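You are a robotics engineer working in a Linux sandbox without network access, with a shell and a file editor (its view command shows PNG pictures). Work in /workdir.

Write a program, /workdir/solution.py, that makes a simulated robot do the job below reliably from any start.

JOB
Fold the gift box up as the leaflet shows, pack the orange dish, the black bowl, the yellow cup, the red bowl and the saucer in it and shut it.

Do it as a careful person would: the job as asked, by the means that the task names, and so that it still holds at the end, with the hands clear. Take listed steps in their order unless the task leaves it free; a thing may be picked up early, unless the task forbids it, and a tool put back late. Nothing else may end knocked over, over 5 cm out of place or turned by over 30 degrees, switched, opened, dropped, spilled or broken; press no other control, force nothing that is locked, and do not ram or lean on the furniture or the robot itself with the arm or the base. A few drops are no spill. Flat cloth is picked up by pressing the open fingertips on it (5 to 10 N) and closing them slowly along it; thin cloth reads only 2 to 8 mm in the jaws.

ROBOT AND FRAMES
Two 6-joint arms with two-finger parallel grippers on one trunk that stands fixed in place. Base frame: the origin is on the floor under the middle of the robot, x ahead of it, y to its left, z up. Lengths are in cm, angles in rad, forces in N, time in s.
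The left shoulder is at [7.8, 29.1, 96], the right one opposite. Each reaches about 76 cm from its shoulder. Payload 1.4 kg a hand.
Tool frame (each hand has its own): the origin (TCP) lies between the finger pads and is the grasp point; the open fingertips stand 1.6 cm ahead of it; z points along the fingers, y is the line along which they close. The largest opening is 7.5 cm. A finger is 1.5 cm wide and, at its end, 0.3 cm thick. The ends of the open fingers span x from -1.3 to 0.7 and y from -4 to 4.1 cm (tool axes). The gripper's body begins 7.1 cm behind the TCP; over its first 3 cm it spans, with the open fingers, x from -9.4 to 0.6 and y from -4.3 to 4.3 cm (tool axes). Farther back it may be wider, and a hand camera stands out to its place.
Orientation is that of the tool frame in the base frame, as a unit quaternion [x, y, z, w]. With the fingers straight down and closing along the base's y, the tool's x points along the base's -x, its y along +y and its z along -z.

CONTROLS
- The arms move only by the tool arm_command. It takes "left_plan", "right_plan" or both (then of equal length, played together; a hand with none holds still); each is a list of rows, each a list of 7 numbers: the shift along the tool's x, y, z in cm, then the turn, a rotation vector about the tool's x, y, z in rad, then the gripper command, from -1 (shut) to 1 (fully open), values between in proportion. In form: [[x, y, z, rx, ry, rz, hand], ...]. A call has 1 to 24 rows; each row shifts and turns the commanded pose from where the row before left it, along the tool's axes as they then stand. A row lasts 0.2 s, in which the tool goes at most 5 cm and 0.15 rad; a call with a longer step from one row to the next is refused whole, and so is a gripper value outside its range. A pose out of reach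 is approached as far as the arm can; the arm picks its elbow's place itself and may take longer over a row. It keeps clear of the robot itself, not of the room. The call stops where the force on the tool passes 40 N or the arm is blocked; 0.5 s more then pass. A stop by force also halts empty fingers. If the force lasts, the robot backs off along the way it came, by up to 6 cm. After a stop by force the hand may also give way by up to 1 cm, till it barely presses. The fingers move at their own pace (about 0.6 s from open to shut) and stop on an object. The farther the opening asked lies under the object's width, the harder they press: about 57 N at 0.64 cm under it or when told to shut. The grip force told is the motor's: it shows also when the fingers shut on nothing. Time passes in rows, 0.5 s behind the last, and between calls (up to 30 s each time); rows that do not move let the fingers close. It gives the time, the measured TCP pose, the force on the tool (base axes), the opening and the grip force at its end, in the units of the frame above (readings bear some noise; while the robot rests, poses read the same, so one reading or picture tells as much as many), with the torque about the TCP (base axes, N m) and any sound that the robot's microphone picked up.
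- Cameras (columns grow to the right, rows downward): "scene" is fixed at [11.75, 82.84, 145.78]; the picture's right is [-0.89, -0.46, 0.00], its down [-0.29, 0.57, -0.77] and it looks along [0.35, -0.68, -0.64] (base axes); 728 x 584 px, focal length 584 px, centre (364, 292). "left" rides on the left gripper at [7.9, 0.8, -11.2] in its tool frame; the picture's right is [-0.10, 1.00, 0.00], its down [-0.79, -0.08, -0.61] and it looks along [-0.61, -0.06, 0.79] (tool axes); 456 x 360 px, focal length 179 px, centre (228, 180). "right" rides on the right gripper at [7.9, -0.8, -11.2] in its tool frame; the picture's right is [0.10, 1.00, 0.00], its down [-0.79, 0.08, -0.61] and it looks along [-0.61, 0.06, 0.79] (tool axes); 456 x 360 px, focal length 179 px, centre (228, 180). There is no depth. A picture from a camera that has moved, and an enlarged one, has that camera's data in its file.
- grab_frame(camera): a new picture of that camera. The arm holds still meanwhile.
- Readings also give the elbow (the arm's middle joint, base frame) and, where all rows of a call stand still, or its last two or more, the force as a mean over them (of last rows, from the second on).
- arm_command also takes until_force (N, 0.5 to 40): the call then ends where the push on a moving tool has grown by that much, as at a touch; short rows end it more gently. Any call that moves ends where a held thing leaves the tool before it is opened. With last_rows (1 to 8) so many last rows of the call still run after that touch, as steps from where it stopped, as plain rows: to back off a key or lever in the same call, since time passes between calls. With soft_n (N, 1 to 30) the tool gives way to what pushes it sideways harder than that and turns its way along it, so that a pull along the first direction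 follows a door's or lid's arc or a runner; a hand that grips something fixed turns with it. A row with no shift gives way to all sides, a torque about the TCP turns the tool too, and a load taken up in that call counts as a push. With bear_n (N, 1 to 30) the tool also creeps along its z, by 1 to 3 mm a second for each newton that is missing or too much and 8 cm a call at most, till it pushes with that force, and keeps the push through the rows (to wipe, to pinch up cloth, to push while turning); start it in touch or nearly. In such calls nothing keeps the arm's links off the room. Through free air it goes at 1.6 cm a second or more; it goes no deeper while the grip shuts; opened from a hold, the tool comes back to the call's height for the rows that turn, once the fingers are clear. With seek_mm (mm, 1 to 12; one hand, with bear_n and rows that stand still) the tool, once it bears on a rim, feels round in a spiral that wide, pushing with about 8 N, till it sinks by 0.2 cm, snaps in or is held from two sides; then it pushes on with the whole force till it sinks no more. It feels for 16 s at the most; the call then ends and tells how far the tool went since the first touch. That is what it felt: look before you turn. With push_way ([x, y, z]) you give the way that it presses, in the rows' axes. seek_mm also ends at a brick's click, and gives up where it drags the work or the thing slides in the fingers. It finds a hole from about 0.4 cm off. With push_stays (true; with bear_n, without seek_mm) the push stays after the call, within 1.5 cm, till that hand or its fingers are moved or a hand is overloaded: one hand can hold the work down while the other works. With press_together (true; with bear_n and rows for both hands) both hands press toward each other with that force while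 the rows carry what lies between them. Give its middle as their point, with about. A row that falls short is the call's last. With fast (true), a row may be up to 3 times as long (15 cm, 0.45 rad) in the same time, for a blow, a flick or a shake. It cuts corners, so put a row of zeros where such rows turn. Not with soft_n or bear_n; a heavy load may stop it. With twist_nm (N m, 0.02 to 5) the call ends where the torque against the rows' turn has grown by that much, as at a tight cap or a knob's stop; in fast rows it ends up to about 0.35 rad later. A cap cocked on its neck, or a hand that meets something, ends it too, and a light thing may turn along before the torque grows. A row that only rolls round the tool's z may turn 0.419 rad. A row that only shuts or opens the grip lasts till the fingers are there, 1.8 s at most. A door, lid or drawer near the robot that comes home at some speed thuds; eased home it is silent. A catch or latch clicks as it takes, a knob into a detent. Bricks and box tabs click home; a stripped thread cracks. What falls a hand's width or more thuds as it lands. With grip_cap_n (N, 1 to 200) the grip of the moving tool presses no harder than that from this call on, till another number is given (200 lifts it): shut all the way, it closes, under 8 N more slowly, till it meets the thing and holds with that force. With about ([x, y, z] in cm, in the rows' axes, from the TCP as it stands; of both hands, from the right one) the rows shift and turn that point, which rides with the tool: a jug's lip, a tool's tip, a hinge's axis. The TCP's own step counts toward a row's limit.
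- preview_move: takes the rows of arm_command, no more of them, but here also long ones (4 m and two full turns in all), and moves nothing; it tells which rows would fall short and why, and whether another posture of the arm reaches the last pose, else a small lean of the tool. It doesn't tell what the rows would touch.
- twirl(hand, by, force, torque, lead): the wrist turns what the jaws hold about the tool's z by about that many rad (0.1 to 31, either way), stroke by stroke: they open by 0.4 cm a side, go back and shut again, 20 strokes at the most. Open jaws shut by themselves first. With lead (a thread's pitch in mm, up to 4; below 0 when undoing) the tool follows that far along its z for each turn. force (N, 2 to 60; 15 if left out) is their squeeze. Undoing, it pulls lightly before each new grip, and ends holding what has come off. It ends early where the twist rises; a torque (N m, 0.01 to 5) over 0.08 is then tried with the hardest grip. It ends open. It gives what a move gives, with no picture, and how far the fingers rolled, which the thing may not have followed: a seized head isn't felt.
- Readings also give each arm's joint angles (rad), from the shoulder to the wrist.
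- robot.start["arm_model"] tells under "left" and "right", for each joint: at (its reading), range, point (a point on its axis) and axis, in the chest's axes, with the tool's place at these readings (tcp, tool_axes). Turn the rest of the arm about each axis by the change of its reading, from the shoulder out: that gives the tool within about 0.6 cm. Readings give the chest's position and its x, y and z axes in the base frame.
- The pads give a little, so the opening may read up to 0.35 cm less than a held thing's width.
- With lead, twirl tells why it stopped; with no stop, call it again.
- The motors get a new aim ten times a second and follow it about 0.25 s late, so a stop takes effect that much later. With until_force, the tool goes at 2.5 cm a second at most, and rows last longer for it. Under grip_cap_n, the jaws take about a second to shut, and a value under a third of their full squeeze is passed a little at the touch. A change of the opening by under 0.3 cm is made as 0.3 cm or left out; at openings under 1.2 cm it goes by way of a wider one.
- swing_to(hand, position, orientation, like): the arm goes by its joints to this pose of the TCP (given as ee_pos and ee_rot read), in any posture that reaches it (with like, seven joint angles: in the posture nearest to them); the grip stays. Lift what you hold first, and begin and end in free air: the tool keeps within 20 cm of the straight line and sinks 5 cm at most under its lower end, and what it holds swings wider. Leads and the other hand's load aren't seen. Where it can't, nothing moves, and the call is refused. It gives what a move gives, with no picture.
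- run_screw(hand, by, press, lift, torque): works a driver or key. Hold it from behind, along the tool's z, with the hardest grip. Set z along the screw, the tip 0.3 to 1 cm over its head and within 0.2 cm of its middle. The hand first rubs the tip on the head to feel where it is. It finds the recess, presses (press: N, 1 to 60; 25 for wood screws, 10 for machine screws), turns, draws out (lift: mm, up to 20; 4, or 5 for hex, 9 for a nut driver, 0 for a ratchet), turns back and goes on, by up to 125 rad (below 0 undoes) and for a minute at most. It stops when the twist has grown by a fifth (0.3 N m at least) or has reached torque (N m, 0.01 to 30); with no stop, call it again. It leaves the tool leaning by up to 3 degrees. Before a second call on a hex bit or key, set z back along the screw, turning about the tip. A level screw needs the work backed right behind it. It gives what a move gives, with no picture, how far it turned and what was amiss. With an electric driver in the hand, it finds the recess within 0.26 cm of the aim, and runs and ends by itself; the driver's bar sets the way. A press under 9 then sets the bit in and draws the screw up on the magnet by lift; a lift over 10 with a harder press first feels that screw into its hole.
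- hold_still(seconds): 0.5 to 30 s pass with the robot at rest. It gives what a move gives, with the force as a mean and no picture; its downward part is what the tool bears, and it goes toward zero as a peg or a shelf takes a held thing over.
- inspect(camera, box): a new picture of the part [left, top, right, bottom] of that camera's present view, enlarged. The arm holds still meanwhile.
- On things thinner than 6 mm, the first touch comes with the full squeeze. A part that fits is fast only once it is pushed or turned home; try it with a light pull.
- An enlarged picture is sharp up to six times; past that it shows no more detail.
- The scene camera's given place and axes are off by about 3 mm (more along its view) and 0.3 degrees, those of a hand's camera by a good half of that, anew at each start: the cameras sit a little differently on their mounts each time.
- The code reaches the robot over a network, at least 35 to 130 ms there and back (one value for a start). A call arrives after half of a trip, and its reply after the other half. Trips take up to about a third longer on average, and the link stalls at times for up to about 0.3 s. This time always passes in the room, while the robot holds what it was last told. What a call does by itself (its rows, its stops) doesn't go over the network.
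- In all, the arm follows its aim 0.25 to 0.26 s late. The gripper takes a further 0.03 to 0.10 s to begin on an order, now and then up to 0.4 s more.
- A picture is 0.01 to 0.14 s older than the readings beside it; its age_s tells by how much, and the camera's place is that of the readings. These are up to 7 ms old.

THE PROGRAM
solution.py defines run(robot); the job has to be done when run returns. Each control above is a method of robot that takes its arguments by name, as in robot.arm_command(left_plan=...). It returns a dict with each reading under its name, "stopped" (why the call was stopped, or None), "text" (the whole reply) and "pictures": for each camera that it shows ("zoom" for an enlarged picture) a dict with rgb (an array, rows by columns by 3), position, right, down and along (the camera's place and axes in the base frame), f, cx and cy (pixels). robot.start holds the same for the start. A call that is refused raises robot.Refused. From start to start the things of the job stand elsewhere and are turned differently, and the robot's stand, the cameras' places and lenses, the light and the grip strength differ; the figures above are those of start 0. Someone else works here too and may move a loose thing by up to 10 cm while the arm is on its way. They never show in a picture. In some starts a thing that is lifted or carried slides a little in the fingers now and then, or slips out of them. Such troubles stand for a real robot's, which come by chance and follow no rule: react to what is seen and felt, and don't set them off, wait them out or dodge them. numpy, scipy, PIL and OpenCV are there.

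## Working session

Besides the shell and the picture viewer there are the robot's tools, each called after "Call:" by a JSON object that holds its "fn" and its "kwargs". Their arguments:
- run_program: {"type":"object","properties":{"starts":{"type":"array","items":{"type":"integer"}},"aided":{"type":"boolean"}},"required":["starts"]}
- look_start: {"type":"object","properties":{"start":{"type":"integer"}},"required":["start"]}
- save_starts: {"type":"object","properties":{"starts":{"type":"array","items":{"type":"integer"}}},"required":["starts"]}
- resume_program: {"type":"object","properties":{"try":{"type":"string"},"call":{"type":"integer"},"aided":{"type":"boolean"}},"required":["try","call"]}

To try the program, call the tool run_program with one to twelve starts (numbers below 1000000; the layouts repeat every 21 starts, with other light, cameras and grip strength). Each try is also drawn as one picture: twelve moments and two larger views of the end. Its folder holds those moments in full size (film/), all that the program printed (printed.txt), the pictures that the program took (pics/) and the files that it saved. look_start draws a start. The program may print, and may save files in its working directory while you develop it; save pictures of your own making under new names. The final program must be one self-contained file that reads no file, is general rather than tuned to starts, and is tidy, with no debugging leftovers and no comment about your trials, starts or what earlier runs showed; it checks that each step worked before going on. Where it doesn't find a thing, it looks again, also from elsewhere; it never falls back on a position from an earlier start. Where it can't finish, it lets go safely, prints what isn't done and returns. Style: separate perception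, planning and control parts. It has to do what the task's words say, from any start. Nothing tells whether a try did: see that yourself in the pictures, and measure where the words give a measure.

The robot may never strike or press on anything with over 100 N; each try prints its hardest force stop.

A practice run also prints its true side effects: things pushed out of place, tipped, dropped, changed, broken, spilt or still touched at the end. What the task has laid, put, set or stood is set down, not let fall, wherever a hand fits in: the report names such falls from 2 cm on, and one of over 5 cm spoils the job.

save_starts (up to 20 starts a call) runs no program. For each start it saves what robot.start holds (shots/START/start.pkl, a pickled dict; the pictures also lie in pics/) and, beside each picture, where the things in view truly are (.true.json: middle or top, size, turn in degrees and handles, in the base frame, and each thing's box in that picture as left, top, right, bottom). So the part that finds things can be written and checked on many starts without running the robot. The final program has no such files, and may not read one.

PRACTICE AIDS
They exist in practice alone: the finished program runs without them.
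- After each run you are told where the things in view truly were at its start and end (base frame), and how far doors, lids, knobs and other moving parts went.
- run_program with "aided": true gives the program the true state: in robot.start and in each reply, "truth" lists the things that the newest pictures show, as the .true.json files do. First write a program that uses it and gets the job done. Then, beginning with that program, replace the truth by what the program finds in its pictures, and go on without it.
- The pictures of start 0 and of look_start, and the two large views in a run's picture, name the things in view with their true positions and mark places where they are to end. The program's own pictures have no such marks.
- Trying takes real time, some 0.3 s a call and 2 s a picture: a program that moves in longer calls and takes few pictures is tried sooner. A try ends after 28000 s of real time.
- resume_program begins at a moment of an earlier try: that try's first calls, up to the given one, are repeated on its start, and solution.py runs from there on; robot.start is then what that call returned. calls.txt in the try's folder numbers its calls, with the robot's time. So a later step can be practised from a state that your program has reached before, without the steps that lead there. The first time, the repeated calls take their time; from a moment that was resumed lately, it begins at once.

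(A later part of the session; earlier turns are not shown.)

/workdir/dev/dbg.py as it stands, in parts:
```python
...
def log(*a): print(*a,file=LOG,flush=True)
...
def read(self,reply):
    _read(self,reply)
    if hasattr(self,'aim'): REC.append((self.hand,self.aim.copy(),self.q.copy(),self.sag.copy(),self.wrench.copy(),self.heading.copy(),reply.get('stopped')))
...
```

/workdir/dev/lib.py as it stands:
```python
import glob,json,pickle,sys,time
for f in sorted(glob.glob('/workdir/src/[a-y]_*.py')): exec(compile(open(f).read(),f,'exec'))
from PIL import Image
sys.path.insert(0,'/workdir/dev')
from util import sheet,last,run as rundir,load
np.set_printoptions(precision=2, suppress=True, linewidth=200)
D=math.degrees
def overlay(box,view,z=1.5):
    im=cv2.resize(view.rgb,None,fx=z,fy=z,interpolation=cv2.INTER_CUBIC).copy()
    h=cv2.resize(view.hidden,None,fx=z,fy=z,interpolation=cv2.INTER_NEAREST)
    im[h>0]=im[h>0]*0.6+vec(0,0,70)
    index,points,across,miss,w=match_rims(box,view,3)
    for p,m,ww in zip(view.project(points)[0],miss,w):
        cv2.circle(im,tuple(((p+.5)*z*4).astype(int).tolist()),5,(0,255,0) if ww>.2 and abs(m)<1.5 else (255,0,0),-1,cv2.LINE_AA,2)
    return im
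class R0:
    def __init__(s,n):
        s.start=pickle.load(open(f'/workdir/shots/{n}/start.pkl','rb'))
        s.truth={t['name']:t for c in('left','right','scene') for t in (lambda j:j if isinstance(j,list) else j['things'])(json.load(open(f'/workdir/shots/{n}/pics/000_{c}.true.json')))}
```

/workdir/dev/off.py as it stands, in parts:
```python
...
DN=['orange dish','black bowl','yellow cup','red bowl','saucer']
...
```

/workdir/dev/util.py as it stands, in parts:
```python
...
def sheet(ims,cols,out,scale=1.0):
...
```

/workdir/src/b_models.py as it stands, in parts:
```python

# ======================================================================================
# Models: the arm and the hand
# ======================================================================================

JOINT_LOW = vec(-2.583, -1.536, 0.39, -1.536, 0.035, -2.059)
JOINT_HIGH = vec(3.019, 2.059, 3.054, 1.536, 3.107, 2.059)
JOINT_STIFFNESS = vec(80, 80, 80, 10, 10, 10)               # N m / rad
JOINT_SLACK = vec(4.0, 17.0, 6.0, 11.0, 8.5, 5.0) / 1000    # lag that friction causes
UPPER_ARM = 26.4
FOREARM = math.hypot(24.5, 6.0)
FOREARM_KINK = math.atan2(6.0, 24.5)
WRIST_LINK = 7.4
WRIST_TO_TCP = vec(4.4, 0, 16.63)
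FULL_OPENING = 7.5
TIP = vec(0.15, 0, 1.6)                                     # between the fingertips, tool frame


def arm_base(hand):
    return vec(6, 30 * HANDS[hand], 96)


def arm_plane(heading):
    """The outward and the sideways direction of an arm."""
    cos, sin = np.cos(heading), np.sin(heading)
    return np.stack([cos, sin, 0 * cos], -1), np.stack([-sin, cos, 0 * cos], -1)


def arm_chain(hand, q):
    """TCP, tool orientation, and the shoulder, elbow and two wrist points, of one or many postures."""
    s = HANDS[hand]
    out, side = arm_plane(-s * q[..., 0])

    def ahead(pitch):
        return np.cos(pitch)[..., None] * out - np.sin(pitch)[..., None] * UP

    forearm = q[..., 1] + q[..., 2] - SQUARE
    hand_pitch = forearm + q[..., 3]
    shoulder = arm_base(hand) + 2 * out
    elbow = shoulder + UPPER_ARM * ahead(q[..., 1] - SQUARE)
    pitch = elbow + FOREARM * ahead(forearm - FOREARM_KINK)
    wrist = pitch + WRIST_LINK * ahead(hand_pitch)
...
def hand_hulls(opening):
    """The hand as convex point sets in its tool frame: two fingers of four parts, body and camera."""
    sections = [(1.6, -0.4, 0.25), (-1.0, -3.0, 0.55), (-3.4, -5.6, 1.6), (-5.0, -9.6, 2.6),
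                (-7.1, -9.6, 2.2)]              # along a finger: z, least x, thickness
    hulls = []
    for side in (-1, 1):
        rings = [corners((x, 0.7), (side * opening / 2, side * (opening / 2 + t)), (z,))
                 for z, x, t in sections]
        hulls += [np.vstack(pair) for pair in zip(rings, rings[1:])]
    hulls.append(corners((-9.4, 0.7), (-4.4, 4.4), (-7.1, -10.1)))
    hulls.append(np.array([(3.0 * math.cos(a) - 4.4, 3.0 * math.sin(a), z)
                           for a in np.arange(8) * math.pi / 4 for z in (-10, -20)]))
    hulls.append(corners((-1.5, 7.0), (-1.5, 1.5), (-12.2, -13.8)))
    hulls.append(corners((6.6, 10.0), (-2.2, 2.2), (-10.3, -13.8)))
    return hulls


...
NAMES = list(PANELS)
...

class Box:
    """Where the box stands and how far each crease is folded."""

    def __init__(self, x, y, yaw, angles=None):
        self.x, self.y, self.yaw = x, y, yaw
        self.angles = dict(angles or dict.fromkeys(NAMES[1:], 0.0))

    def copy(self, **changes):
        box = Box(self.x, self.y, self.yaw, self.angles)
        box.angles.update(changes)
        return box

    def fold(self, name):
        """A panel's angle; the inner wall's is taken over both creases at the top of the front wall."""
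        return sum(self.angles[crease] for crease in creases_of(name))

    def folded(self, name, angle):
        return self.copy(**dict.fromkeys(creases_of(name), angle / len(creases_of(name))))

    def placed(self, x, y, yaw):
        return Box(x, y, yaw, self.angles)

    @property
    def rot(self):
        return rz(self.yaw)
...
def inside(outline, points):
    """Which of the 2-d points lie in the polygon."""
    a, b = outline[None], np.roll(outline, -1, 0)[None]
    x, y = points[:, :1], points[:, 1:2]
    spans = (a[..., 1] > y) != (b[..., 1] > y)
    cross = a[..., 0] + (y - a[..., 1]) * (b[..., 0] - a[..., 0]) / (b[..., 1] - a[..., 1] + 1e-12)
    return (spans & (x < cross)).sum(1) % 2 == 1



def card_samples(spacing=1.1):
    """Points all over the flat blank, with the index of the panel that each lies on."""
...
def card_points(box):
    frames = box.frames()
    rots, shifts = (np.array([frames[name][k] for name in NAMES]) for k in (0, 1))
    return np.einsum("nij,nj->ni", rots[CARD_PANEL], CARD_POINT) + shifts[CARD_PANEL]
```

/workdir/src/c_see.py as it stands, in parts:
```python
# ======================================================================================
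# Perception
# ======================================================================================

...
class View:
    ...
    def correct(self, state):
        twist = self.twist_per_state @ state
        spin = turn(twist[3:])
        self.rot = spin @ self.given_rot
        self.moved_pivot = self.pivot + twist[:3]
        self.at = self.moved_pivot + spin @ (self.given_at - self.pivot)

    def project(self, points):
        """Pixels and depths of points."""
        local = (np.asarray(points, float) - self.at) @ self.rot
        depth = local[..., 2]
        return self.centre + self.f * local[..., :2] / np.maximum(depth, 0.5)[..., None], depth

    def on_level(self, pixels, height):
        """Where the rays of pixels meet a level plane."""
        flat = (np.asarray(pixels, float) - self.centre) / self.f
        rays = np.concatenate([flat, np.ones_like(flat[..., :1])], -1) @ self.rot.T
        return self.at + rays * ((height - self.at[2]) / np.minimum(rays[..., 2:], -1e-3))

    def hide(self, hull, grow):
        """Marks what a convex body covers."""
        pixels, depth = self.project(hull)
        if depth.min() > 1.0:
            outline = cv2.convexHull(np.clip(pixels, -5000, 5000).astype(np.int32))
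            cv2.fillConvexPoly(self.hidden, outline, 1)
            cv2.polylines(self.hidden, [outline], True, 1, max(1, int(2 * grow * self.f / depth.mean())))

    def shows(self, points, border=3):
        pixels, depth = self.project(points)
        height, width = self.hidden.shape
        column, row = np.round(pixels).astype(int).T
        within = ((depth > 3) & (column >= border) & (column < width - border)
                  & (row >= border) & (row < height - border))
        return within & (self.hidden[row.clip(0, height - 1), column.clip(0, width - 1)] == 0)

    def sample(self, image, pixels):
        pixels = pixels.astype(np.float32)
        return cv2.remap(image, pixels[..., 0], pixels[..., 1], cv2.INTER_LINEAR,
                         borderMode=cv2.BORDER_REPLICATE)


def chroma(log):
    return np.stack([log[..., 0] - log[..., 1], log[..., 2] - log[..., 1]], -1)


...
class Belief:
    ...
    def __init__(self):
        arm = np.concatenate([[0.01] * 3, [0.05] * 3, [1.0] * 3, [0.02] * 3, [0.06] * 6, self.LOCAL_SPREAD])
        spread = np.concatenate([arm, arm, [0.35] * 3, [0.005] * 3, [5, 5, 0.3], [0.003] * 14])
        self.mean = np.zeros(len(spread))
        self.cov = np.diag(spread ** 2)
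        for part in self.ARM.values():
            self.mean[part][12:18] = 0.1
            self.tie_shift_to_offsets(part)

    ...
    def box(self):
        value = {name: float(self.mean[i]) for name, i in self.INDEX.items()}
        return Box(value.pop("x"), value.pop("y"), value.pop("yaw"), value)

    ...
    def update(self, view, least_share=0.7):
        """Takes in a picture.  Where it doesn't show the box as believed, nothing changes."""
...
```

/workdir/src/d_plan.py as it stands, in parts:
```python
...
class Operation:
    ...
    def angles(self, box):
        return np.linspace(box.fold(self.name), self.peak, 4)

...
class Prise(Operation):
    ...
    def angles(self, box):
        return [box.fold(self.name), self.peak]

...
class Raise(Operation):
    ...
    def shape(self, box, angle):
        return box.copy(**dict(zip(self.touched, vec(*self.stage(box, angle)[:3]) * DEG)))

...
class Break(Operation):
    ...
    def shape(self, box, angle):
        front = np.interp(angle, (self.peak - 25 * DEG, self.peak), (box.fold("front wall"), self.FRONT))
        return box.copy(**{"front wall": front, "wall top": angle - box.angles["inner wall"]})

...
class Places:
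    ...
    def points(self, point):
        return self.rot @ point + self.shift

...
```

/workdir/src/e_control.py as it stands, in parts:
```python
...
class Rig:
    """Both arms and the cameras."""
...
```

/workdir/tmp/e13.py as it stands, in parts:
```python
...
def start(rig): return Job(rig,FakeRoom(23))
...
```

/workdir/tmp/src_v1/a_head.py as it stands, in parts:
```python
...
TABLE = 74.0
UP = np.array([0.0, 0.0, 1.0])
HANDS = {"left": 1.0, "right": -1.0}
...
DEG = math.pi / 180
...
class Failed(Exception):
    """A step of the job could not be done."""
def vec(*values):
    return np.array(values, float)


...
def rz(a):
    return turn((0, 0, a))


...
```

View /workdir/tmp/a.png

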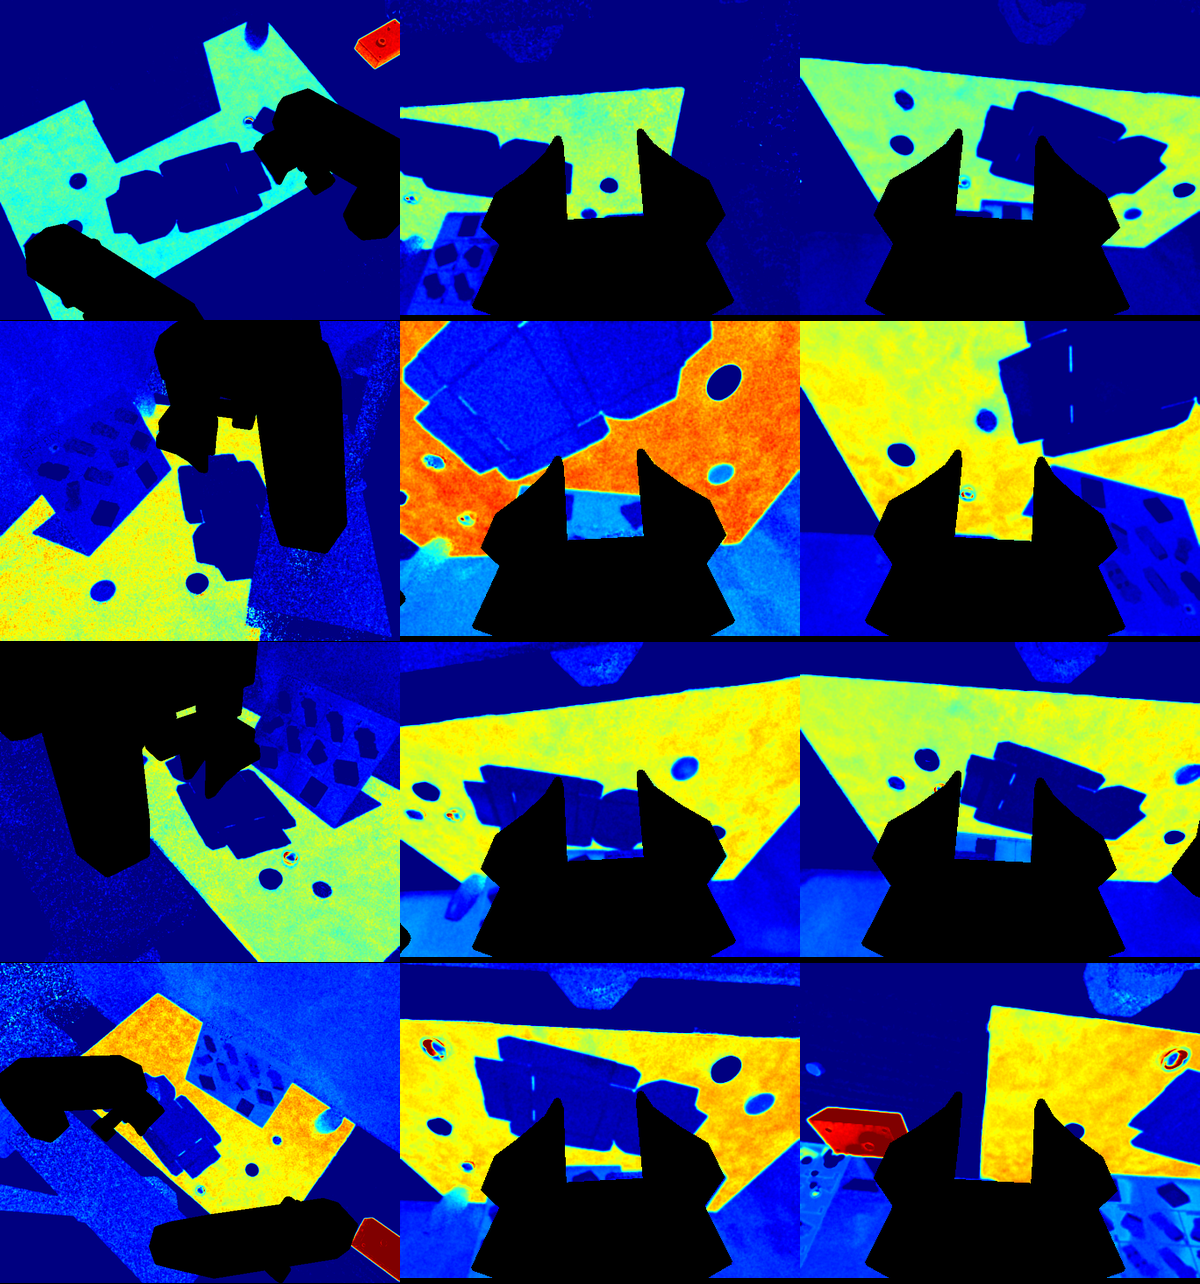

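```bash
cd /workdir && cat > tmp/c4.py <<'E'
exec(open('dev/off.py').read())
for n in range(21):
    o=[]
    for k in DN:
        t=R0(n).truth.get(k) or (R0(n+21).truth.get(k) if n<19 else None)
        if t is None: o.append(k+'?'); continue
        c=vec(*t['centre'][:2]); d=min(np.linalg.norm(c-arm_base(h)[:2]) for h in HANDS)
        o.append(f"{k[:3]} {c[0]:.0f},{c[1]:.0f} d{d:.0f}")
    print(n,' | '.join(o))
print([ (R0(n).truth['gift box']['centre'],R0(n+21).truth['gift box']['centre']) for n in range(3)])
E
python3 tmp/c4.py; ls runs | tail -3; sed -n 1,12p runs/061*/printed.txt | cut -c1-200
```

```text
0 ora 56,-29 d51 | bla 37,-19 d33 | yel 68,-26 d62 | red 47,54 d48 | sau 54,43 d50
1 ora 36,-25 d30 | bla 45,-35 d40 | yel 57,-22 d52 | red 43,53 d44 | sau 29,41 d26
2 ora 47,-36 d41 | bla 64,-37 d58 | yel 27,-26 d22 | red 28,30 d23 | sau 36,41 d32
3 ora 53,-41 d48 | bla 50,-32 d44 | yel 31,-14 d30 | red 33,16 d30 | sau 62,34 d56
4 ora 52,-35 d47 | bla 61,-31 d55 | yel 40,-29 d34 | red 44,40 d39 | sau 35,34 d29
5 ora 48,-44 d45 | bla 39,-26 d33 | yel 59,-30 d53 | red 28,33 d22 | sau 48,40 d43
6 ora 48,-51 d47 | bla 57,-45 d53 | yel 36,-36 d31 | red 28,8 d31 | sau 48,30 d42
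7 ora 39,-43 d35 | bla 56,-36 d50 | yel 67,-34 d61 | red 43,28 d37 | sau 58,35 d52
8 ora 68,-32 d62 | bla 46,-24 d40 | yel 35,-19 d31 | red 52,51 d51 | sau 55,31 d49
9 ora 54,-37 d48 | bla 34,-37 d29 | yel 57,-30 d51 | red 39,33 d34 | sau 40,49 d39
10 ora 42,-42 d38 | bla 30,-40 d26 | yel 55,-53 d54 | red 59,14 d56 | sau 49,35 d43
11 ora 48,-35 d43 | bla 72,-36 d67 | yel 60,-35 d55 | red 58,27 d52 | sau 75,31 d69
12 ora 53,-29 d47 | bla 50,-43 d46 | yel 29,-35 d24 | red 24,41 d22 | sau 43,30 d37
13 ora 41,-38 d36 | bla 31,-30 d25 | yel 72,-30 d66 | red 31,31 d25 | sau 65,42 d61
14 ora 37,-43 d34 | bla 44,-52 d44 | yel 45,-41 d41 | red 59,32 d53 | sau 37,18 d33
15 ora 46,-30 d40 | bla 72,-35 d67 | yel 45,-39 d40 | red 55,40 d50 | sau 42,37 d37
16 ora 28,-40 d25 | bla 37,-46 d35 | yel 53,-39 d48 | red 24,7 d29 | sau 53,28 d47
17 ora 50,-37 d45 | bla 33,-26 d27 | yel 36,-46 d33 | red 46,42 d41 | sau 48,28 d42
18 ora 37,-24 d31 | bla 48,-36 d42 | yel 69,-21 d64 | red 44,45 d41 | sau 52,41 d48
19 ora 46,-42 d41 | bla 34,-38 d29 | yel 58,-26 d52 | red 54,44 d50 | sau 69,36 d63
20 ora 75,-36 d70 | bla 34,-36 d29 | yel 52,-47 d49 | red 36,29 d30 | sau 49,28 d43
[([51.2, 4.3, 74.1], [51.2, 4.3, 74.1]), ([46.9, 8.1, 74.1], [46.9, 8.1, 74.1]), ([39.8, -2.5, 74.1], [39.8, -2.5, 74.1])]
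059_start10
060_start10
061_start10
```

```bash
cd /workdir && cp -r src src_bak1 && python3 - <<'E'
import re
p='src/b_models.py'; s=open(p).read()
s=s.replace('''    sections = [(1.6, -0.4, 0.25), (-1.0, -3.0, 0.55), (-3.4, -5.6, 1.6), (-5.0, -9.6, 2.6),
                (-7.1, -9.6, 2.2)]              # along a finger: z, least x, thickness''','''    sections = [(1.6, -0.4, 0.25), (-1.0, -3.0, 1.0), (-3.4, -5.6, 2.1), (-5.0, -9.6, 2.6),
                (-7.1, -9.6, 2.2)]              # along a finger: z, least x, thickness''')
s=s.replace('''class Box:
    """Where the box stands and how far each crease is folded."""

    def __init__(self, x, y, yaw, angles=None):
        self.x, self.y, self.yaw = x, y, yaw
        self.angles = dict(angles or dict.fromkeys(NAMES[1:], 0.0))

    def copy(self, **changes):
        box = Box(self.x, self.y, self.yaw, self.angles)
        box.angles.update(changes)
        return box
''','''class Box:
    """Where the box stands, how far each crease is folded, whether the tabs are home and what lies where in it."""

    def __init__(self, x, y, yaw, angles=None, locked=False, contents=()):
        self.x, self.y, self.yaw = x, y, yaw
        self.angles = dict(angles or dict.fromkeys(NAMES[1:], 0.0))
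        self.locked, self.contents = locked, dict(contents)

    @property
    def place(self):
        return vec(self.x, self.y, self.yaw)

    def copy(self, **changes):
        box = self.placed(*self.place)
        box.angles.update(changes)
        return box
''')
s=s.replace('''        return Box(x, y, yaw, self.angles)
''','''        return Box(x, y, yaw, self.angles, self.locked, self.contents)
''')
s=s.replace('''% 2 == 1



def card_samples''','''% 2 == 1


def card_samples''')
s+='''

# ======================================================================================
# Models: the dishes and the leaflet
# ======================================================================================

class Dish:
    """A round dish.  Its colour is log(R / G), log(B / G) and the log of its brightness over the table's."""

    def __init__(self, name, diameter, height, foot, colour, spread):
        self.name, self.radius, self.height = name, diameter / 2, height
        self.colour, self.spread = vec(*colour), vec(*spread)
        self.flare = math.atan2((diameter - foot) / 2, height)
        circle = arm_plane(np.arange(20) * math.pi / 10)[0]
        self.points = np.vstack([circle * self.radius + height * UP, circle * foot / 2,
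                                 circle * (0.3 * diameter + 0.2 * foot) + height / 2 * UP])


DISHES = {dish.name: dish for dish in (
    Dish("orange dish", 5.0, 1.9, 3.2, (0.57, -0.5, -0.2), (0.14, 0.14, 0.35)),
    Dish("black bowl", 4.4, 2.0, 2.4, (0.08, -0.08, -0.95), (0.07, 0.07, 0.4)),
    Dish("yellow cup", 4.0, 2.2, 3.5, (0.29, -0.87, -0.35), (0.1, 0.25, 0.45)),
    Dish("red bowl", 4.8, 2.0, 2.8, (0.84, -0.18, -0.45), (0.2, 0.09, 0.35)),
    Dish("saucer", 5.4, 1.6, 4.0, (0.08, -0.14, 0.46), (0.05, 0.05, 0.22)))}

LEAFLET_WIDTH = 42.6
LEAFLET_TOP = vec(15.0, 0, 26.0)        # its upper edge, from its foot


def leaflet_points(x, y, yaw):
    face = [part * LEAFLET_TOP + vec(0, side, 0) for part in np.linspace(0, 1, 21)
            for side in np.linspace(-LEAFLET_WIDTH / 2, LEAFLET_WIDTH / 2, 29)]
    return np.array(face) @ rz(yaw).T + vec(x, y, TABLE)
'''
open(p,'w').write(s)

p='src/c_see.py'; s=open(p).read()
s=s.replace('''# Perception
''','''# Perception: the box, and the errors of arms and cameras
''')
s=s.replace('''        self.cov = np.diag(spread ** 2)
        for part''','''        self.cov = np.diag(spread ** 2)
        self.locked, self.contents = False, {}
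        for part''')
s=s.replace('''value.pop("yaw"), value)''','''value.pop("yaw"), value, self.locked, self.contents)''')
s=s.replace('''[5, 5, 0.3], [0.003] * 14])
        self.mean = np.zeros(len(spread))''','''[9, 10, 0.35], [0.003] * 14])
        self.mean = np.zeros(len(spread))
        self.mean[self.INDEX["x"]] = 43.0       # the box is first looked for in front of the robot''')
open(p,'w').write(s)
open('src/c_see2.py','w').write('''

# ======================================================================================
# Perception: the table, the leaflet and the dishes
# ======================================================================================

KINDS = ["table", "card", *DISHES]
KIND_COLOUR = np.array([(-0.08, -0.22, 0), (0.22, -0.35, 0.07)] + [d.colour for d in DISHES.values()], np.float32)
KIND_SPREAD = np.array([(0.045, 0.045, 0.4), (0.06, 0.06, 0.4)] + [d.spread for d in DISHES.values()], np.float32)


def colour_kinds(view):
    """What each pixel's colour is most like, once the cast and the light on table and card are taken out."""
    colour = np.dstack([chroma(view.log), view.log.mean(2)])
    spots = view.on_level(np.dstack(np.meshgrid(*map(np.arange, view.hidden.shape[::-1]))), TABLE)
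    ground = (view.hidden == 0) & (np.abs(spots[..., 0] - 45) < 28) & (np.abs(spots[..., 1]) < 58)
    for tolerance in (0.16, 0.1, 0.08):
        off = colour[..., None, :2] - KIND_COLOUR[:2, :2]
        distance = np.linalg.norm(off, axis=-1)
        alike = ground[..., None] & (distance < tolerance)
        if alike.sum() > 500:
            colour[..., :2] -= np.median(off[alike], 0)
    weight = alike.any(-1).astype(np.float32)
    overall = np.average(colour[..., 2], weights=weight + 1e-6)
    light, weight = (cv2.GaussianBlur(image, (0, 0), 14) for image in (weight * colour[..., 2], weight))
    colour[..., 2] -= (light + 0.02 * overall) / (weight + 0.02)
    misfit = (((colour[..., None, :] - KIND_COLOUR) / KIND_SPREAD) ** 2).sum(-1) + 2 * np.log(KIND_SPREAD).sum(1)
    return misfit.argmin(-1).astype(np.uint8)


def level_grid(middle, half, step):
    xs, ys = (np.arange(middle[k] - half[k], middle[k] + half[k], step) for k in (0, 1))
    return np.dstack(np.broadcast_arrays(xs[:, None], ys, middle[2]))


def kind_on_grid(view, kinds, kind, grid):
    """Which points of a grid the picture shows, and which of those are of a kind."""
    seen = view.shows(grid.reshape(-1, 3)).reshape(grid.shape[:2])
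    alike = view.sample((kinds == KINDS.index(kind)).astype(np.float32), view.project(grid)[0])
    return seen, seen & (alike > 0.5)


def centroid(pixels):
    moments = cv2.moments(cv2.convexHull(pixels.astype(np.float32)))
    return vec(moments["m10"], moments["m01"]) / max(moments["m00"], 1e-6)


def find_dish(view, kinds, dish, around, half):
    """The middle of a dish's foot, searched for on the level of a point, and how well (0 to 1) it is seen."""
    step = 0.3
    grid = level_grid(around + 0.85 * dish.height * UP, half, step)
    seen, alike = kind_on_grid(view, kinds, dish.name, grid)
    offsets = np.arange(-16, 17) * step
    beyond = np.hypot(offsets[:, None], offsets) - dish.radius
    disc, ring = (mask.astype(np.float32) / mask.sum() for mask in (beyond < -0.15, np.abs(beyond - 1.3) < 0.5))
    scores = (cv2.filter2D(alike.astype(np.float32), -1, disc)
              - 2 * cv2.filter2D((alike + 0.15 * ~seen).astype(np.float32), -1, ring))
    centre = grid.reshape(-1, 3)[scores.argmax()] - 0.85 * dish.height * UP
    own = cv2.morphologyEx((kinds == KINDS.index(dish.name)).astype(np.uint8), cv2.MORPH_OPEN, np.ones((2, 2)))
    pixels = np.argwhere(own & (view.hidden == 0))[:, ::-1] - 0.5
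    for _ in range(3):
        halo = cv2.convexHull(view.project(centre + dish.points * vec(1.25, 1.25, 1))[0].astype(np.float32))
        blob = pixels[inside(halo[:, 0], pixels)]
        if len(blob) > 20 and view.shows(centre + dish.points).all():
            found, modelled = view.on_level([centroid(blob), centroid(view.project(centre + dish.points)[0])],
                                            centre[2] + dish.height)
            centre = centre + found - modelled
    return centre, float(scores.max())


class Room:
    """The table's outline, the leaflet that stands on it and the dishes that lie about."""

    STEP = 0.5
    GRID = level_grid(vec(55, 0, TABLE), (50, 85), STEP)
    SURE = 0.5

    def __init__(self):
        self.bare, self.seen = np.zeros((2, *self.GRID.shape[:2]))      # counts of pictures
        self.outline = self.leaflet = None
        self.dishes = {}

    def survey(self, views, box):
        """Maps the table and the leaflet from several pictures, and takes each dish from the best of them."""
        kinds = [colour_kinds(view) for view in views]
        for view, kind in zip(views, kinds):
            seen, bare = kind_on_grid(view, kind, "table", self.GRID)
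            self.seen += seen
            self.bare += bare
        table = cv2.morphologyEx((self.bare > 0.3 * self.seen).astype(np.uint8), cv2.MORPH_OPEN, np.ones((5, 5)))
        labels = cv2.connectedComponents(table)[1]
        if not table.any():
            raise Failed("the table isn't seen")
        self.outline = ConvexHull(self.GRID[labels == np.bincount(labels[labels > 0]).argmax()][:, :2]).equations
        self.leaflet = self.find_leaflet(box)
        for view in views:
            view.hide(self.leaflet, 0.3)
        for name, dish in DISHES.items():
            sightings = [find_dish(view, kind, dish, vec(50, 0, TABLE), (42, 72)) for view, kind in zip(views, kinds)]
            sightings = [row for row in sightings if row[1] > self.SURE and self.table_margin(row[0]) > 0]
            if sightings and name not in box.contents:
                self.dishes[name] = max(sightings, key=lambda row: row[1])[0]

    def find_leaflet(self, box):
        """The leaflet's foot is a line with open table before and beside it, and none to be seen behind it."""
        blank = cKDTree(card_points(box)[:, :2]).query(self.GRID[..., :2], distance_upper_bound=2)[0] < 1.2
        evidence = np.where(blank | (self.bare > 0), 1, np.where(self.seen > 0, -1, 0)).astype(np.float32)
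        evidence *= self.table_margin(self.GRID) > 0
        offsets = level_grid(vec(0, 0, 0), (26.01, 26.01), self.STEP)
        found = []
        for yaw in np.arange(-40, 41, 2) * DEG:
            behind, beside = np.moveaxis(offsets @ rz(yaw), -1, 0)[:2]
            beside = np.abs(beside) - LEAFLET_WIDTH / 2
            template = np.where((behind > 0) & (beside < 0), -1.0, 1.0) * (np.abs(behind) < 4) * (beside < 4)
            scores = cv2.filter2D(evidence, -1, template.astype(np.float32))
            found.append((scores.max(), *self.GRID.reshape(-1, 3)[scores.argmax(), :2], yaw))
        return leaflet_points(*max(found)[1:])

    def follow_dishes(self, view):
        """Notes where the loose dishes lie now; returns the names of those that the picture shows."""
        view.hide(self.leaflet, 0.3)
        kinds, shown = colour_kinds(view), []
        for name, centre in self.dishes.items():
            centre, score = find_dish(view, kinds, DISHES[name], centre, (16, 16))
            if score > self.SURE and self.table_margin(centre) > 0:
                self.dishes[name] = centre
                shown.append(name)
        return shown

    def table_margin(self, points):
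        return -(points[..., :2] @ self.outline[:, :2].T + self.outline[:, 2]).max(-1)

    def obstacles(self, but=()):
        return np.vstack([self.leaflet] + [centre + DISHES[name].points for name, centre in self.dishes.items()
                                           if name not in but])
''')
E
sed -i '/^class FakeRoom/,+3d' dev/off.py
cat > tmp/c5.py <<'E'
exec(open('dev/off.py').read())
ims=[]; rooms={}
for n in range(40):
    r=R0(n); rig=Rig(r); views=[]
    for c in('scene','left','right'):
        v=rig.view(c,r.start['pictures'][c]); rig.belief.update(v); views.append(v)
    for v in views: v.correct(rig.belief.mean)
    room=Room(); t0=time.time(); room.survey(views,rig.box); rooms[n]=(room,rig.box)
    o=[]
    for k in DN:
        t=r.truth.get(k)
        sc=[round(find_dish(v,colour_kinds(v),DISHES[k],vec(50,0,TABLE),(42,72))[1],2) for v in views] if n%5==0 else ''
        o.append(k[:3]+(' -' if k not in room.dishes else ' ?' if not t else f" {np.linalg.norm(room.dishes[k][:2]-t['centre'][:2]):.1f}")+('' if t else '(nt)')+str(sc))
    xs=np.arange(5,50,.1); e=[xs[np.argmax(room.table_margin(np.column_stack([xs,0*xs+y]))>0)] for y in(-30,0,30)]
    L=room.leaflet
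    print(n,' '.join(o),np.round(e,1),L[0,:2].round(1),L[28,:2].round(1),flush=True)
    if n in(2,5,13,14,19,12):
        for v in views:
            k=colour_kinds(v); pal=np.array([(0,120,0),(170,130,80),(255,120,0),(20,20,20),(255,255,0),(255,0,0),(255,255,255)],np.uint8)
            im=pal[k]; im[v.hidden>0]=im[v.hidden>0]*.4+vec(0,0,140); ims.append(im)
sheet(ims,6,'tmp/a.png',.4)
for k,v in list(globals().items()):
    if isinstance(v,type) and v.__module__=='__main__': v.__module__='sol'; setattr(_m,k,v)
pickle.dump(rooms,open('tmp/rooms.pkl','wb'))
E
time python3 tmp/c5.py
```

```text
0 ora -[0.41, 0.72, 0.31] bla 0.5[0.73, 0.82, 0.88] yel 0.6[0.66, 0.74, 0.2] red 0.5[0.95, 0.93, 0.2] sau 0.3[0.98, 0.89, 0.08] [32.1 32.2 32.3] [ 79.9 -15.8] [71.1 25.8]
1 ora 0.1 bla 0.3 yel 0.3 red 0.5 sau 0.2 [23.1 23.1 23.1] [ 67.2 -19.2] [62.8 23.2]
2 ora 0.3 bla 31.1 yel 0.4 red 0.5 sau 0.7 [23.1 23.3 23.4] [ 65.5 -29.2] [62.5 13.2]
3 ora 0.8 bla 39.0 yel 0.3 red 0.4 sau 0.3 [28.1 28.1 28.1] [ 65.8 -16.8] [67.2 25.8]
4 ora 0.2 bla 0.3 yel 0.4 red 0.5 sau 0.5 [28.1 28.1 28.1] [ 62.8 -21.7] [67.2 20.7]
5 ora 0.3[0.35, 0.11, 0.98] bla 0.1[0.37, 0.86, 0.88] yel 0.1[0.13, 0.78, 0.92] red 0.2[0.95, 0.98, 0.0] sau 0.4[1.0, 1.0, 0.43] [20.4 16.9 14.4] [ 48.1 -10.8] [56.9 30.8]
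6 ora 0.0 bla 0.3 yel 0.2 red 0.2 sau 0.2 [27.2 27.5 27.9] [ 73.2 -36.7] [68.8  5.7]
7 ora 0.4 bla 0.1 yel 0.5 red 0.3 sau 0.3 [32.1 32.1 32.1] [ 68.8 -16.3] [70.2 26.3]
8 ora 0.1 bla 0.1 yel 0.4 red 0.4 sau 0.2 [28.1 28.1 28.1] [ 73.2 -11.5] [65.8 30.5]
9 ora 0.1 bla 0.2 yel 0.5 red 0.3 sau 0.2 [28.  27.8 27.6] [ 64.7 -23.3] [63.3 19.3]
10 ora 0.2[0.9, 0.51, 0.81] bla 65.1[0.99, 0.4, 0.7] yel 0.2[0.79, 0.18, 0.98] red 0.3[0.98, 0.31, 0.88] sau 0.2[1.0, 1.0, 0.57] [22.6 22.8 22.9] [ 59.8 -35.7] [64.2  6.7]
11 ora - bla 0.4 yel 0.3 red - sau - [32.6 32.6  5. ] [ 72.2 -33.2] [67.8  9.2]
12 ora 0.5 bla 0.3 yel 0.8 red 0.4 sau 0.1 [19.9 17.  14.2] [ 56.2 -20.2] [51.8 22.2]
13 ora 0.3 bla 0.3 yel - red 0.1 sau 0.0 [23.1 23.1 23.1] [ 63.8 -20.7] [68.2 21.7]
14 ora 0.2 bla 0.8 yel 0.5 red 0.9 sau 0.4 [22.6 22.6 22.6] [ 64.  -40.2] [67.   2.2]
15 ora 0.2[0.76, 0.53, 0.77] bla 0.2[0.85, 0.51, 0.42] yel 0.7[0.6, 0.54, 0.64] red 0.6[0.98, 0.84, 0.35] sau 0.3[0.46, 1.0, 0.1] [32.6 32.6 32.6] [ 71.  -21.3] [71.  21.3]
16 ora 0.2 bla 0.5 yel 0.6 red 0.4 sau 0.6 [23.1 23.1 23.4] [ 72.4 -31. ] [60.6 10. ]
17 ora 0.3 bla 0.4 yel 0.4 red 0.7 sau 0.5 [27.8 28.1 28.3] [ 72.2 -37.2] [67.8  5.2]
18 ora 0.2 bla 0.1 yel 0.2 red - sau - [27.6 27.9  5. ] [ 73.2 -16.5] [65.8 25.5]
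19 ora 0.6 bla 0.5 yel 0.7 red 0.3 sau 0.3 [27.9 27.8 27.6] [ 68.5 -20.8] [68.5 21.8]
20 ora 0.7[0.9, 0.25, 0.43] bla 0.5[0.35, 0.94, 0.85] yel 0.6[0.77, 0.58, 0.69] red 0.3[0.96, 0.99, 0.46] sau 1.1[0.97, 0.71, 0.99] [27.6 27.6 27.6] [ 65.5 -20.6] [71.5 21.6]
21 ora 0.4 bla 0.3 yel 0.2 red 0.2 sau 0.1 [32.1 32.1 32.1] [ 79.4 -14.8] [70.6 26.8]
22 ora 0.2 bla 0.4 yel 0.3 red 0.3 sau 0.3 [22.6 22.9 23.2] [ 67.2 -18.7] [62.8 23.7]
23 ora 0.5 bla 0.4 yel 0.4 red 0.6 sau 0.1 [22.9 22.7 22.6] [ 65.  -29.2] [62.  13.2]
24 ora 0.3 bla 0.1 yel 0.2 red 0.0 sau - [27.6 27.8 28. ] [ 66.  -16.3] [66.  26.3]
25 ora 0.3[0.85, 0.84, 0.52] bla 0.4[0.9, 0.83, 0.35] yel 0.4[0.76, 0.84, 0.86] red 0.4[0.22, 0.97, 0.4] sau 0.4[0.46, 1.0, 0.01] [28.1 28.1 28.1] [ 63.3 -21.2] [67.7 21.2]
26 ora 0.4 bla 0.3 yel - red - sau - [17.2  5.   5. ] [ 76.5 -58.7] [ 51.5 -24.3]
27 ora 0.2 bla 0.3 yel 0.2 red 0.3 sau 0.2 [27.6 27.6 27.6] [ 73.2 -36.7] [68.8  5.7]
28 ora 0.8 bla -(nt) yel 0.5 red 0.5 sau 0.5 [32.6 32.6 32.6] [ 68.8 -15.8] [70.2 26.8]
29 ora 0.5 bla 0.1 yel 0.1 red 0.5 sau 0.9 [27.6 27.6 27.6] [ 72.7 -11. ] [65.3 31. ]
30 ora 0.1[0.9, 0.31, 0.97] bla 0.3[0.9, 0.35, 0.85] yel 0.4[0.88, 0.24, 0.12] red 0.2[0.32, 0.95, 0.15] sau 0.3[0.23, 0.99, 0.26] [28.1 28.2 28.4] [ 65.5 -22.7] [62.5 19.7]
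31 ora 0.5 bla 0.5 yel 1.1 red 0.3 sau 0.2 [23.1 23.1 23.1] [ 59.8 -36.2] [64.2  6.2]
32 ora - bla - yel - red 0.6 sau 0.5 [ 5.   5.  32.3] [ 70.2 -14.7] [65.8 27.7]
33 ora 0.2 bla 0.2 yel 0.6 red 0.2 sau 0.1 [15.6 16.4 17.2] [ 55.5 -20.2] [52.5 22.2]
34 ora 0.4 bla 0.4 yel 0.2 red 0.4 sau 0.3 [23.6 23.6 23.6] [ 63.8 -20.7] [68.2 21.7]
35 ora 0.1[0.44, 0.93, 0.89] bla 0.3[0.66, 0.78, 0.88] yel 0.1[0.2, 0.82, 0.46] red 0.5[0.98, 0.56, 0.0] sau 0.3[0.44, 1.0, 0.48] [22.6 22.6 22.6] [ 63.5 -40.7] [66.5  1.7]
36 ora 0.3 bla 0.3 yel 0.3 red 0.2 sau 0.1 [32.6 32.6 32.8] [ 71.5 -21.3] [71.5 21.3]
37 ora 0.1 bla 0.1 yel 0.3 red 0.3 sau 0.5 [23.1 23.1 23.1] [ 72.9 -31.5] [61.1  9.5]
38 ora 0.1 bla 0.4 yel 0.4 red 0.4 sau - [27.6 27.7 27.9] [ 71.7 -37.2] [67.3  5.2]
39 ora 0.4 bla 0.3 yel 0.4 red - sau 94.9 [28.1 28.1  5. ] [ 82.7 -21.3] [55.3 11.3]
real	2m2.006s
user	2m49.884s
sys	0m6.588s
```

View /workdir/tmp/a.png

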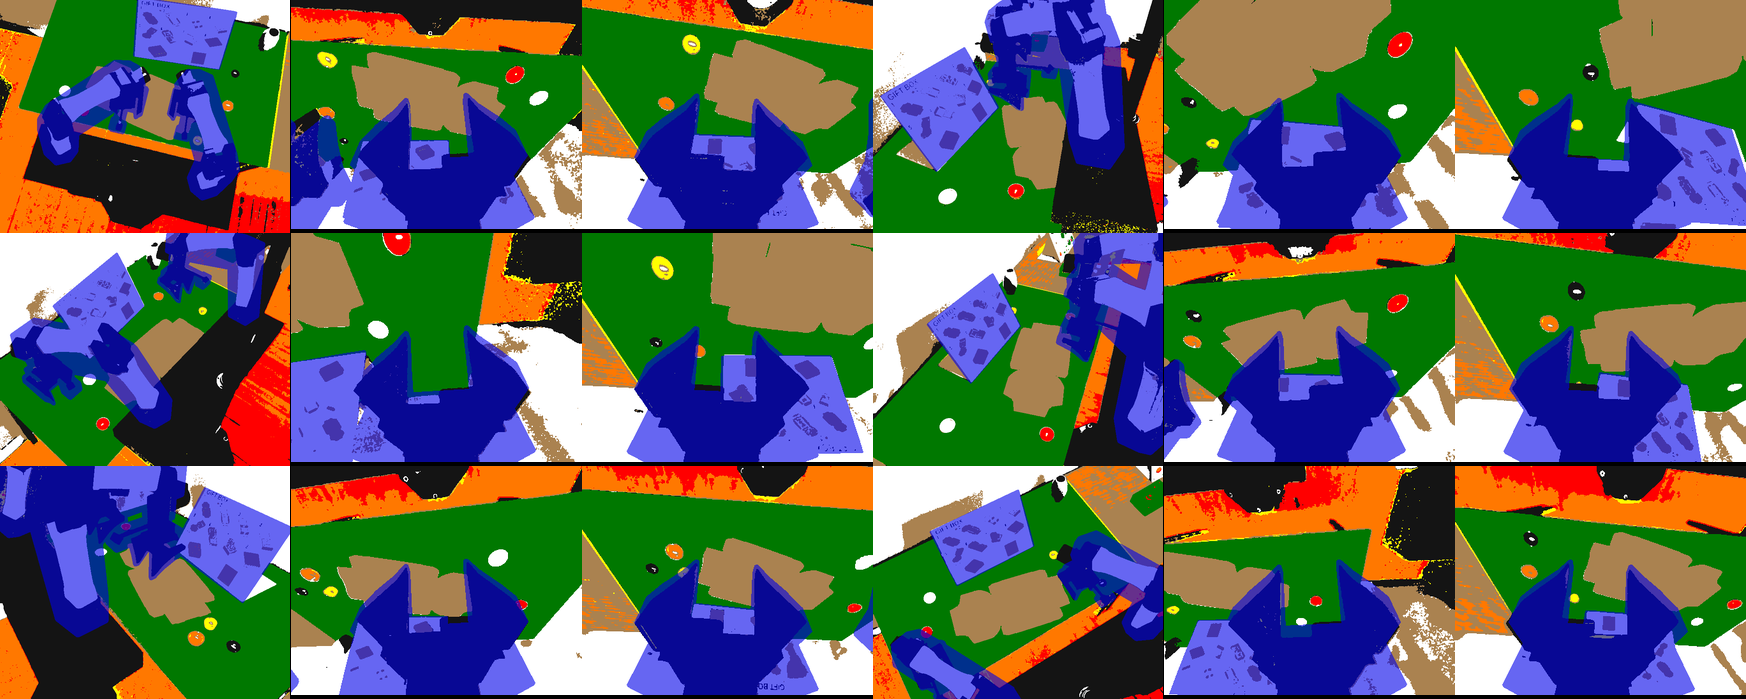

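```bash
cd /workdir && python3 - <<'E'
p='src/c_see2.py'; s=open(p).read()
s=s.replace('''def kind_on_grid(view, kinds, kind, grid):
    """Which points of a grid the picture shows, and which of those are of a kind."""
    seen = view.shows(grid.reshape(-1, 3)).reshape(grid.shape[:2])
    alike = view.sample((kinds == KINDS.index(kind)).astype(np.float32), view.project(grid)[0])
    return seen, seen & (alike > 0.5)
''','''def kinds_on_grid(view, kinds, grid):
    """The kind that the picture shows at each point of a grid; -1 where it shows none."""
    seen = view.shows(grid.reshape(-1, 3)).reshape(grid.shape[:2])
    return np.where(seen, cv2.remap(kinds, view.project(grid)[0].astype(np.float32), None, cv2.INTER_NEAREST), -1)
''')
s=s.replace('.argmin(-1).astype(np.uint8)','.argmin(-1).astype(np.int16)')
s=s.replace('''    seen, alike = kind_on_grid(view, kinds, dish.name, grid)
''','''    shown, own = kinds_on_grid(view, kinds, grid), KINDS.index(dish.name)
''')
s=s.replace('''    scores = (cv2.filter2D(alike.astype(np.float32), -1, disc)
              - 2 * cv2.filter2D((alike + 0.15 * ~seen).astype(np.float32), -1, ring))
''','''    clutter = np.select([shown == own, shown > KINDS.index("card"), shown < 0], [2.0, 1.0, 0.3])
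    scores = cv2.filter2D(1.0 * (shown == own), -1, disc) - cv2.filter2D(clutter, -1, ring)
''')
s=s.replace('''    own = cv2.morphologyEx((kinds == KINDS.index(dish.name)).astype(np.uint8), cv2.MORPH_OPEN, np.ones((2, 2)))
    pixels = np.argwhere(own & (view.hidden == 0))[:, ::-1] - 0.5
''','''    pixels = np.argwhere(cv2.medianBlur(np.uint8((kinds == own) & (view.hidden == 0)), 3))[:, ::-1]
''')
s=s.replace('''            seen, bare = kind_on_grid(view, kind, "table", self.GRID)
            self.seen += seen
            self.bare += bare
        table = cv2.morphologyEx((self.bare > 0.3 * self.seen).astype(np.uint8), cv2.MORPH_OPEN, np.ones((5, 5)))
        labels = cv2.connectedComponents(table)[1]
        if not table.any():
            raise Failed("the table isn't seen")
        self.outline = ConvexHull(self.GRID[labels == np.bincount(labels[labels > 0]).argmax()][:, :2]).equations
        self.leaflet = self.find_leaflet(box)
''','''            shown = kinds_on_grid(view, kind, self.GRID)
            self.seen += shown >= 0
            self.bare += shown == KINDS.index("table")
        to_card = cKDTree(card_points(box)[:, :2]).query(self.GRID[..., :2], distance_upper_bound=5)[0]
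        table = cv2.morphologyEx(np.uint8(self.bare > 0.3 * self.seen), cv2.MORPH_OPEN, np.ones((5, 5))) > 0
        labels = cv2.connectedComponents(np.uint8(table | (to_card < 4)))[1]
        table &= labels == labels.flat[to_card.argmin()]
        if table.sum() < 1000:
            raise Failed("the table isn't seen round the box")
        self.outline = ConvexHull(self.GRID[table][:, :2]).equations
        self.leaflet = self.find_leaflet(to_card < 1.2)
''')
s=s.replace('''    def find_leaflet(self, box):''','''    def find_leaflet(self, under_card):''')
s=s.replace('''        blank = cKDTree(card_points(box)[:, :2]).query(self.GRID[..., :2], distance_upper_bound=2)[0] < 1.2
        evidence = np.where(blank | ''','''        evidence = np.where(under_card | ''')
s=s.replace('vec(50, 0, TABLE), (42, 72))','vec(48, 0, TABLE), (38, 70))')
open(p,'w').write(s)
E
sed -i 's/ if n%5==0 else/ if n in (2,3,10) else/; s/    if n in(2,5,13,14,19,12):/    if 0:/; s/^sheet.*//' tmp/c5.py; time python3 tmp/c5.py
```

```text
0 ora - bla 0.4 yel 0.4 red 0.4 sau 0.2 [32.1 32.2 32.4] [ 79.9 -15.8] [71.1 25.8]
1 ora 0.1 bla 0.3 yel 0.2 red 0.4 sau 0.3 [23.1 23.1 23.1] [ 67.2 -19.2] [62.8 23.2]
2 ora 0.2[0.78, 0.67, 0.91] bla 0.3[0.89, 0.76, 0.25] yel 0.3[0.19, 0.84, 0.76] red 0.5[0.0, 0.97, 0.0] sau 0.6[0.57, 1.0, 0.33] [23.1 23.3 23.4] [ 65.5 -29.2] [62.5 13.2]
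3 ora 0.5[0.21, 0.01, 0.78] bla 38.9[0.43, 0.47, 0.25] yel 0.1[0.75, 0.0, 0.75] red 0.3[0.97, 0.97, 1.0] sau 0.4[1.0, 1.0, 0.96] [28.1 28.1 28.1] [ 65.8 -16.8] [67.2 25.8]
4 ora 0.1 bla 30.2 yel 0.3 red 0.4 sau 0.4 [28.1 28.1 28.1] [ 62.8 -21.7] [67.2 20.7]
5 ora 0.3 bla 0.1 yel 0.1 red 0.3 sau 0.2 [19.9 16.  14.2] [ 48.1 -10.8] [56.9 30.8]
6 ora 0.3 bla 0.2 yel 0.2 red 0.3 sau 0.2 [27.3 27.6 27.9] [ 73.2 -36.7] [68.8  5.7]
7 ora 0.4 bla 0.3 yel 0.4 red 0.3 sau 0.3 [32.1 32.1 32.1] [ 68.8 -16.3] [70.2 26.3]
8 ora 0.1 bla 44.1 yel 0.2 red 0.2 sau 0.0 [28.1 28.1 28.1] [ 73.2 -11.5] [65.8 30.5]
9 ora 0.0 bla 0.2 yel - red 0.4 sau 0.4 [28.  27.8 27.6] [ 64.7 -23.3] [63.3 19.3]
10 ora 0.2[0.89, 0.28, 0.81] bla 0.2[0.88, 0.4, 0.69] yel 0.1[0.79, 0.0, 0.98] red 0.3[0.98, 0.0, 0.76] sau 0.1[1.0, 1.0, 0.58] [22.6 22.8 22.9] [ 59.8 -35.7] [64.2  6.7]
11 ora - bla 0.3 yel 0.2 red 0.4 sau 0.6 [32.6 32.6 32.6] [ 71.2 -23.7] [66.8 18.7]
12 ora 0.7 bla 0.4 yel 0.9 red 0.5 sau 0.2 [19.9 17.  14.2] [ 56.2 -20.2] [51.8 22.2]
13 ora 0.2 bla 0.2 yel - red 0.1 sau 0.1 [23.1 23.1 23.1] [ 63.8 -20.7] [68.2 21.7]
14 ora 0.2 bla 0.7 yel 0.6 red 0.8 sau 0.5 [22.6 22.6 22.6] [ 64.  -40.2] [67.   2.2]
15 ora 0.4 bla 0.2 yel 0.4 red 0.5 sau 0.5 [32.6 32.6 32.6] [ 71.  -21.3] [71.  21.3]
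16 ora 0.4 bla 0.4 yel 0.5 red 0.5 sau 0.6 [23.1 23.1 23.4] [ 72.4 -31. ] [60.6 10. ]
17 ora 0.2 bla 0.3 yel 0.3 red 0.6 sau 0.5 [27.8 28.1 28.3] [ 72.2 -37.2] [67.8  5.2]
18 ora 0.1 bla 0.1 yel 0.1 red 0.3 sau 0.2 [27.6 27.8 27.9] [ 73.2 -16. ] [65.8 26. ]
19 ora 0.5 bla 53.5 yel 0.7 red 0.2 sau 0.2 [27.9 27.8 27.6] [ 68.5 -20.8] [68.5 21.8]
20 ora 0.7 bla 0.3 yel 0.5 red 0.2 sau 0.4 [27.6 27.6 27.6] [ 65.5 -21.1] [71.5 21.1]
21 ora 0.4 bla 0.4 yel 0.3 red 0.4 sau 0.1 [32.1 32.1 32.1] [ 79.4 -14.8] [70.6 26.8]
22 ora 0.3 bla 0.3 yel 0.2 red 0.3 sau 0.2 [22.6 22.9 23.2] [ 67.2 -18.7] [62.8 23.7]
23 ora 0.4 bla 0.2 yel 0.5 red 0.7 sau 0.3 [22.9 22.7 22.6] [ 65.  -29.2] [62.  13.2]
24 ora 0.0 bla 0.2 yel 0.1 red 0.1 sau - [27.6 27.8 28. ] [ 66.  -16.3] [66.  26.3]
25 ora 0.3 bla 0.3 yel 0.3 red 0.4 sau 0.4 [28.1 28.1 28.1] [ 63.3 -21.2] [67.7 21.2]
26 ora 0.3 bla 0.2 yel 0.2 red 0.2 sau 0.4 [17.3 16.9 16.7] [48.1 -9.8] [56.9 31.8]
27 ora 0.2 bla 0.2 yel 0.2 red 0.4 sau 0.1 [27.6 27.6 27.6] [ 73.2 -36.7] [68.8  5.7]
28 ora 0.8 bla -(nt) yel 0.5 red 0.5 sau 0.5 [32.6 32.6 32.6] [ 68.8 -15.8] [70.2 26.8]
29 ora 0.5 bla 44.2 yel 0.2 red 0.4 sau 0.7 [27.6 27.6 27.6] [ 72.7 -11. ] [65.3 31. ]
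30 ora 0.1 bla 0.3 yel 0.4 red 0.1 sau 0.2 [28.1 28.2 28.4] [ 65.5 -22.7] [62.5 19.7]
31 ora 0.5 bla 0.4 yel 0.9 red 0.2 sau 0.1 [23.1 23.1 23.1] [ 59.8 -36.2] [64.2  6.2]
32 ora 0.4 bla 0.5 yel 0.3 red 0.4 sau 0.4 [32.1 32.1 32.1] [ 71.2 -24.2] [66.8 18.2]
33 ora 0.4 bla 0.4 yel 0.3 red 0.0 sau 0.2 [15.6 16.4 17.2] [ 55.5 -20.2] [52.5 22.2]
34 ora 0.3 bla 0.3 yel 0.3 red 0.3 sau 0.4 [23.6 23.6 23.6] [ 63.8 -20.7] [68.2 21.7]
35 ora 0.3 bla 0.3 yel 0.1 red 0.4 sau 0.4 [22.6 22.6 22.6] [ 63.5 -40.7] [66.5  1.7]
36 ora 0.4 bla 0.4 yel 0.5 red 0.1 sau 0.1 [32.6 32.6 32.8] [ 71.5 -21.3] [71.5 21.3]
37 ora 0.1 bla 0.2 yel 0.3 red 0.4 sau 0.4 [23.1 23.1 23.1] [ 72.9 -31.5] [61.1  9.5]
38 ora 0.1 bla 0.2 yel 0.6 red 0.4 sau - [27.6 27.7 27.9] [ 71.7 -37.2] [67.3  5.2]
39 ora 0.3 bla 39.4 yel 0.5 red 0.0 sau - [28.1 28.1 28.1] [ 73.2 -16. ] [65.8 26. ]
real	1m21.355s
user	1m57.591s
sys	0m4.278s
```

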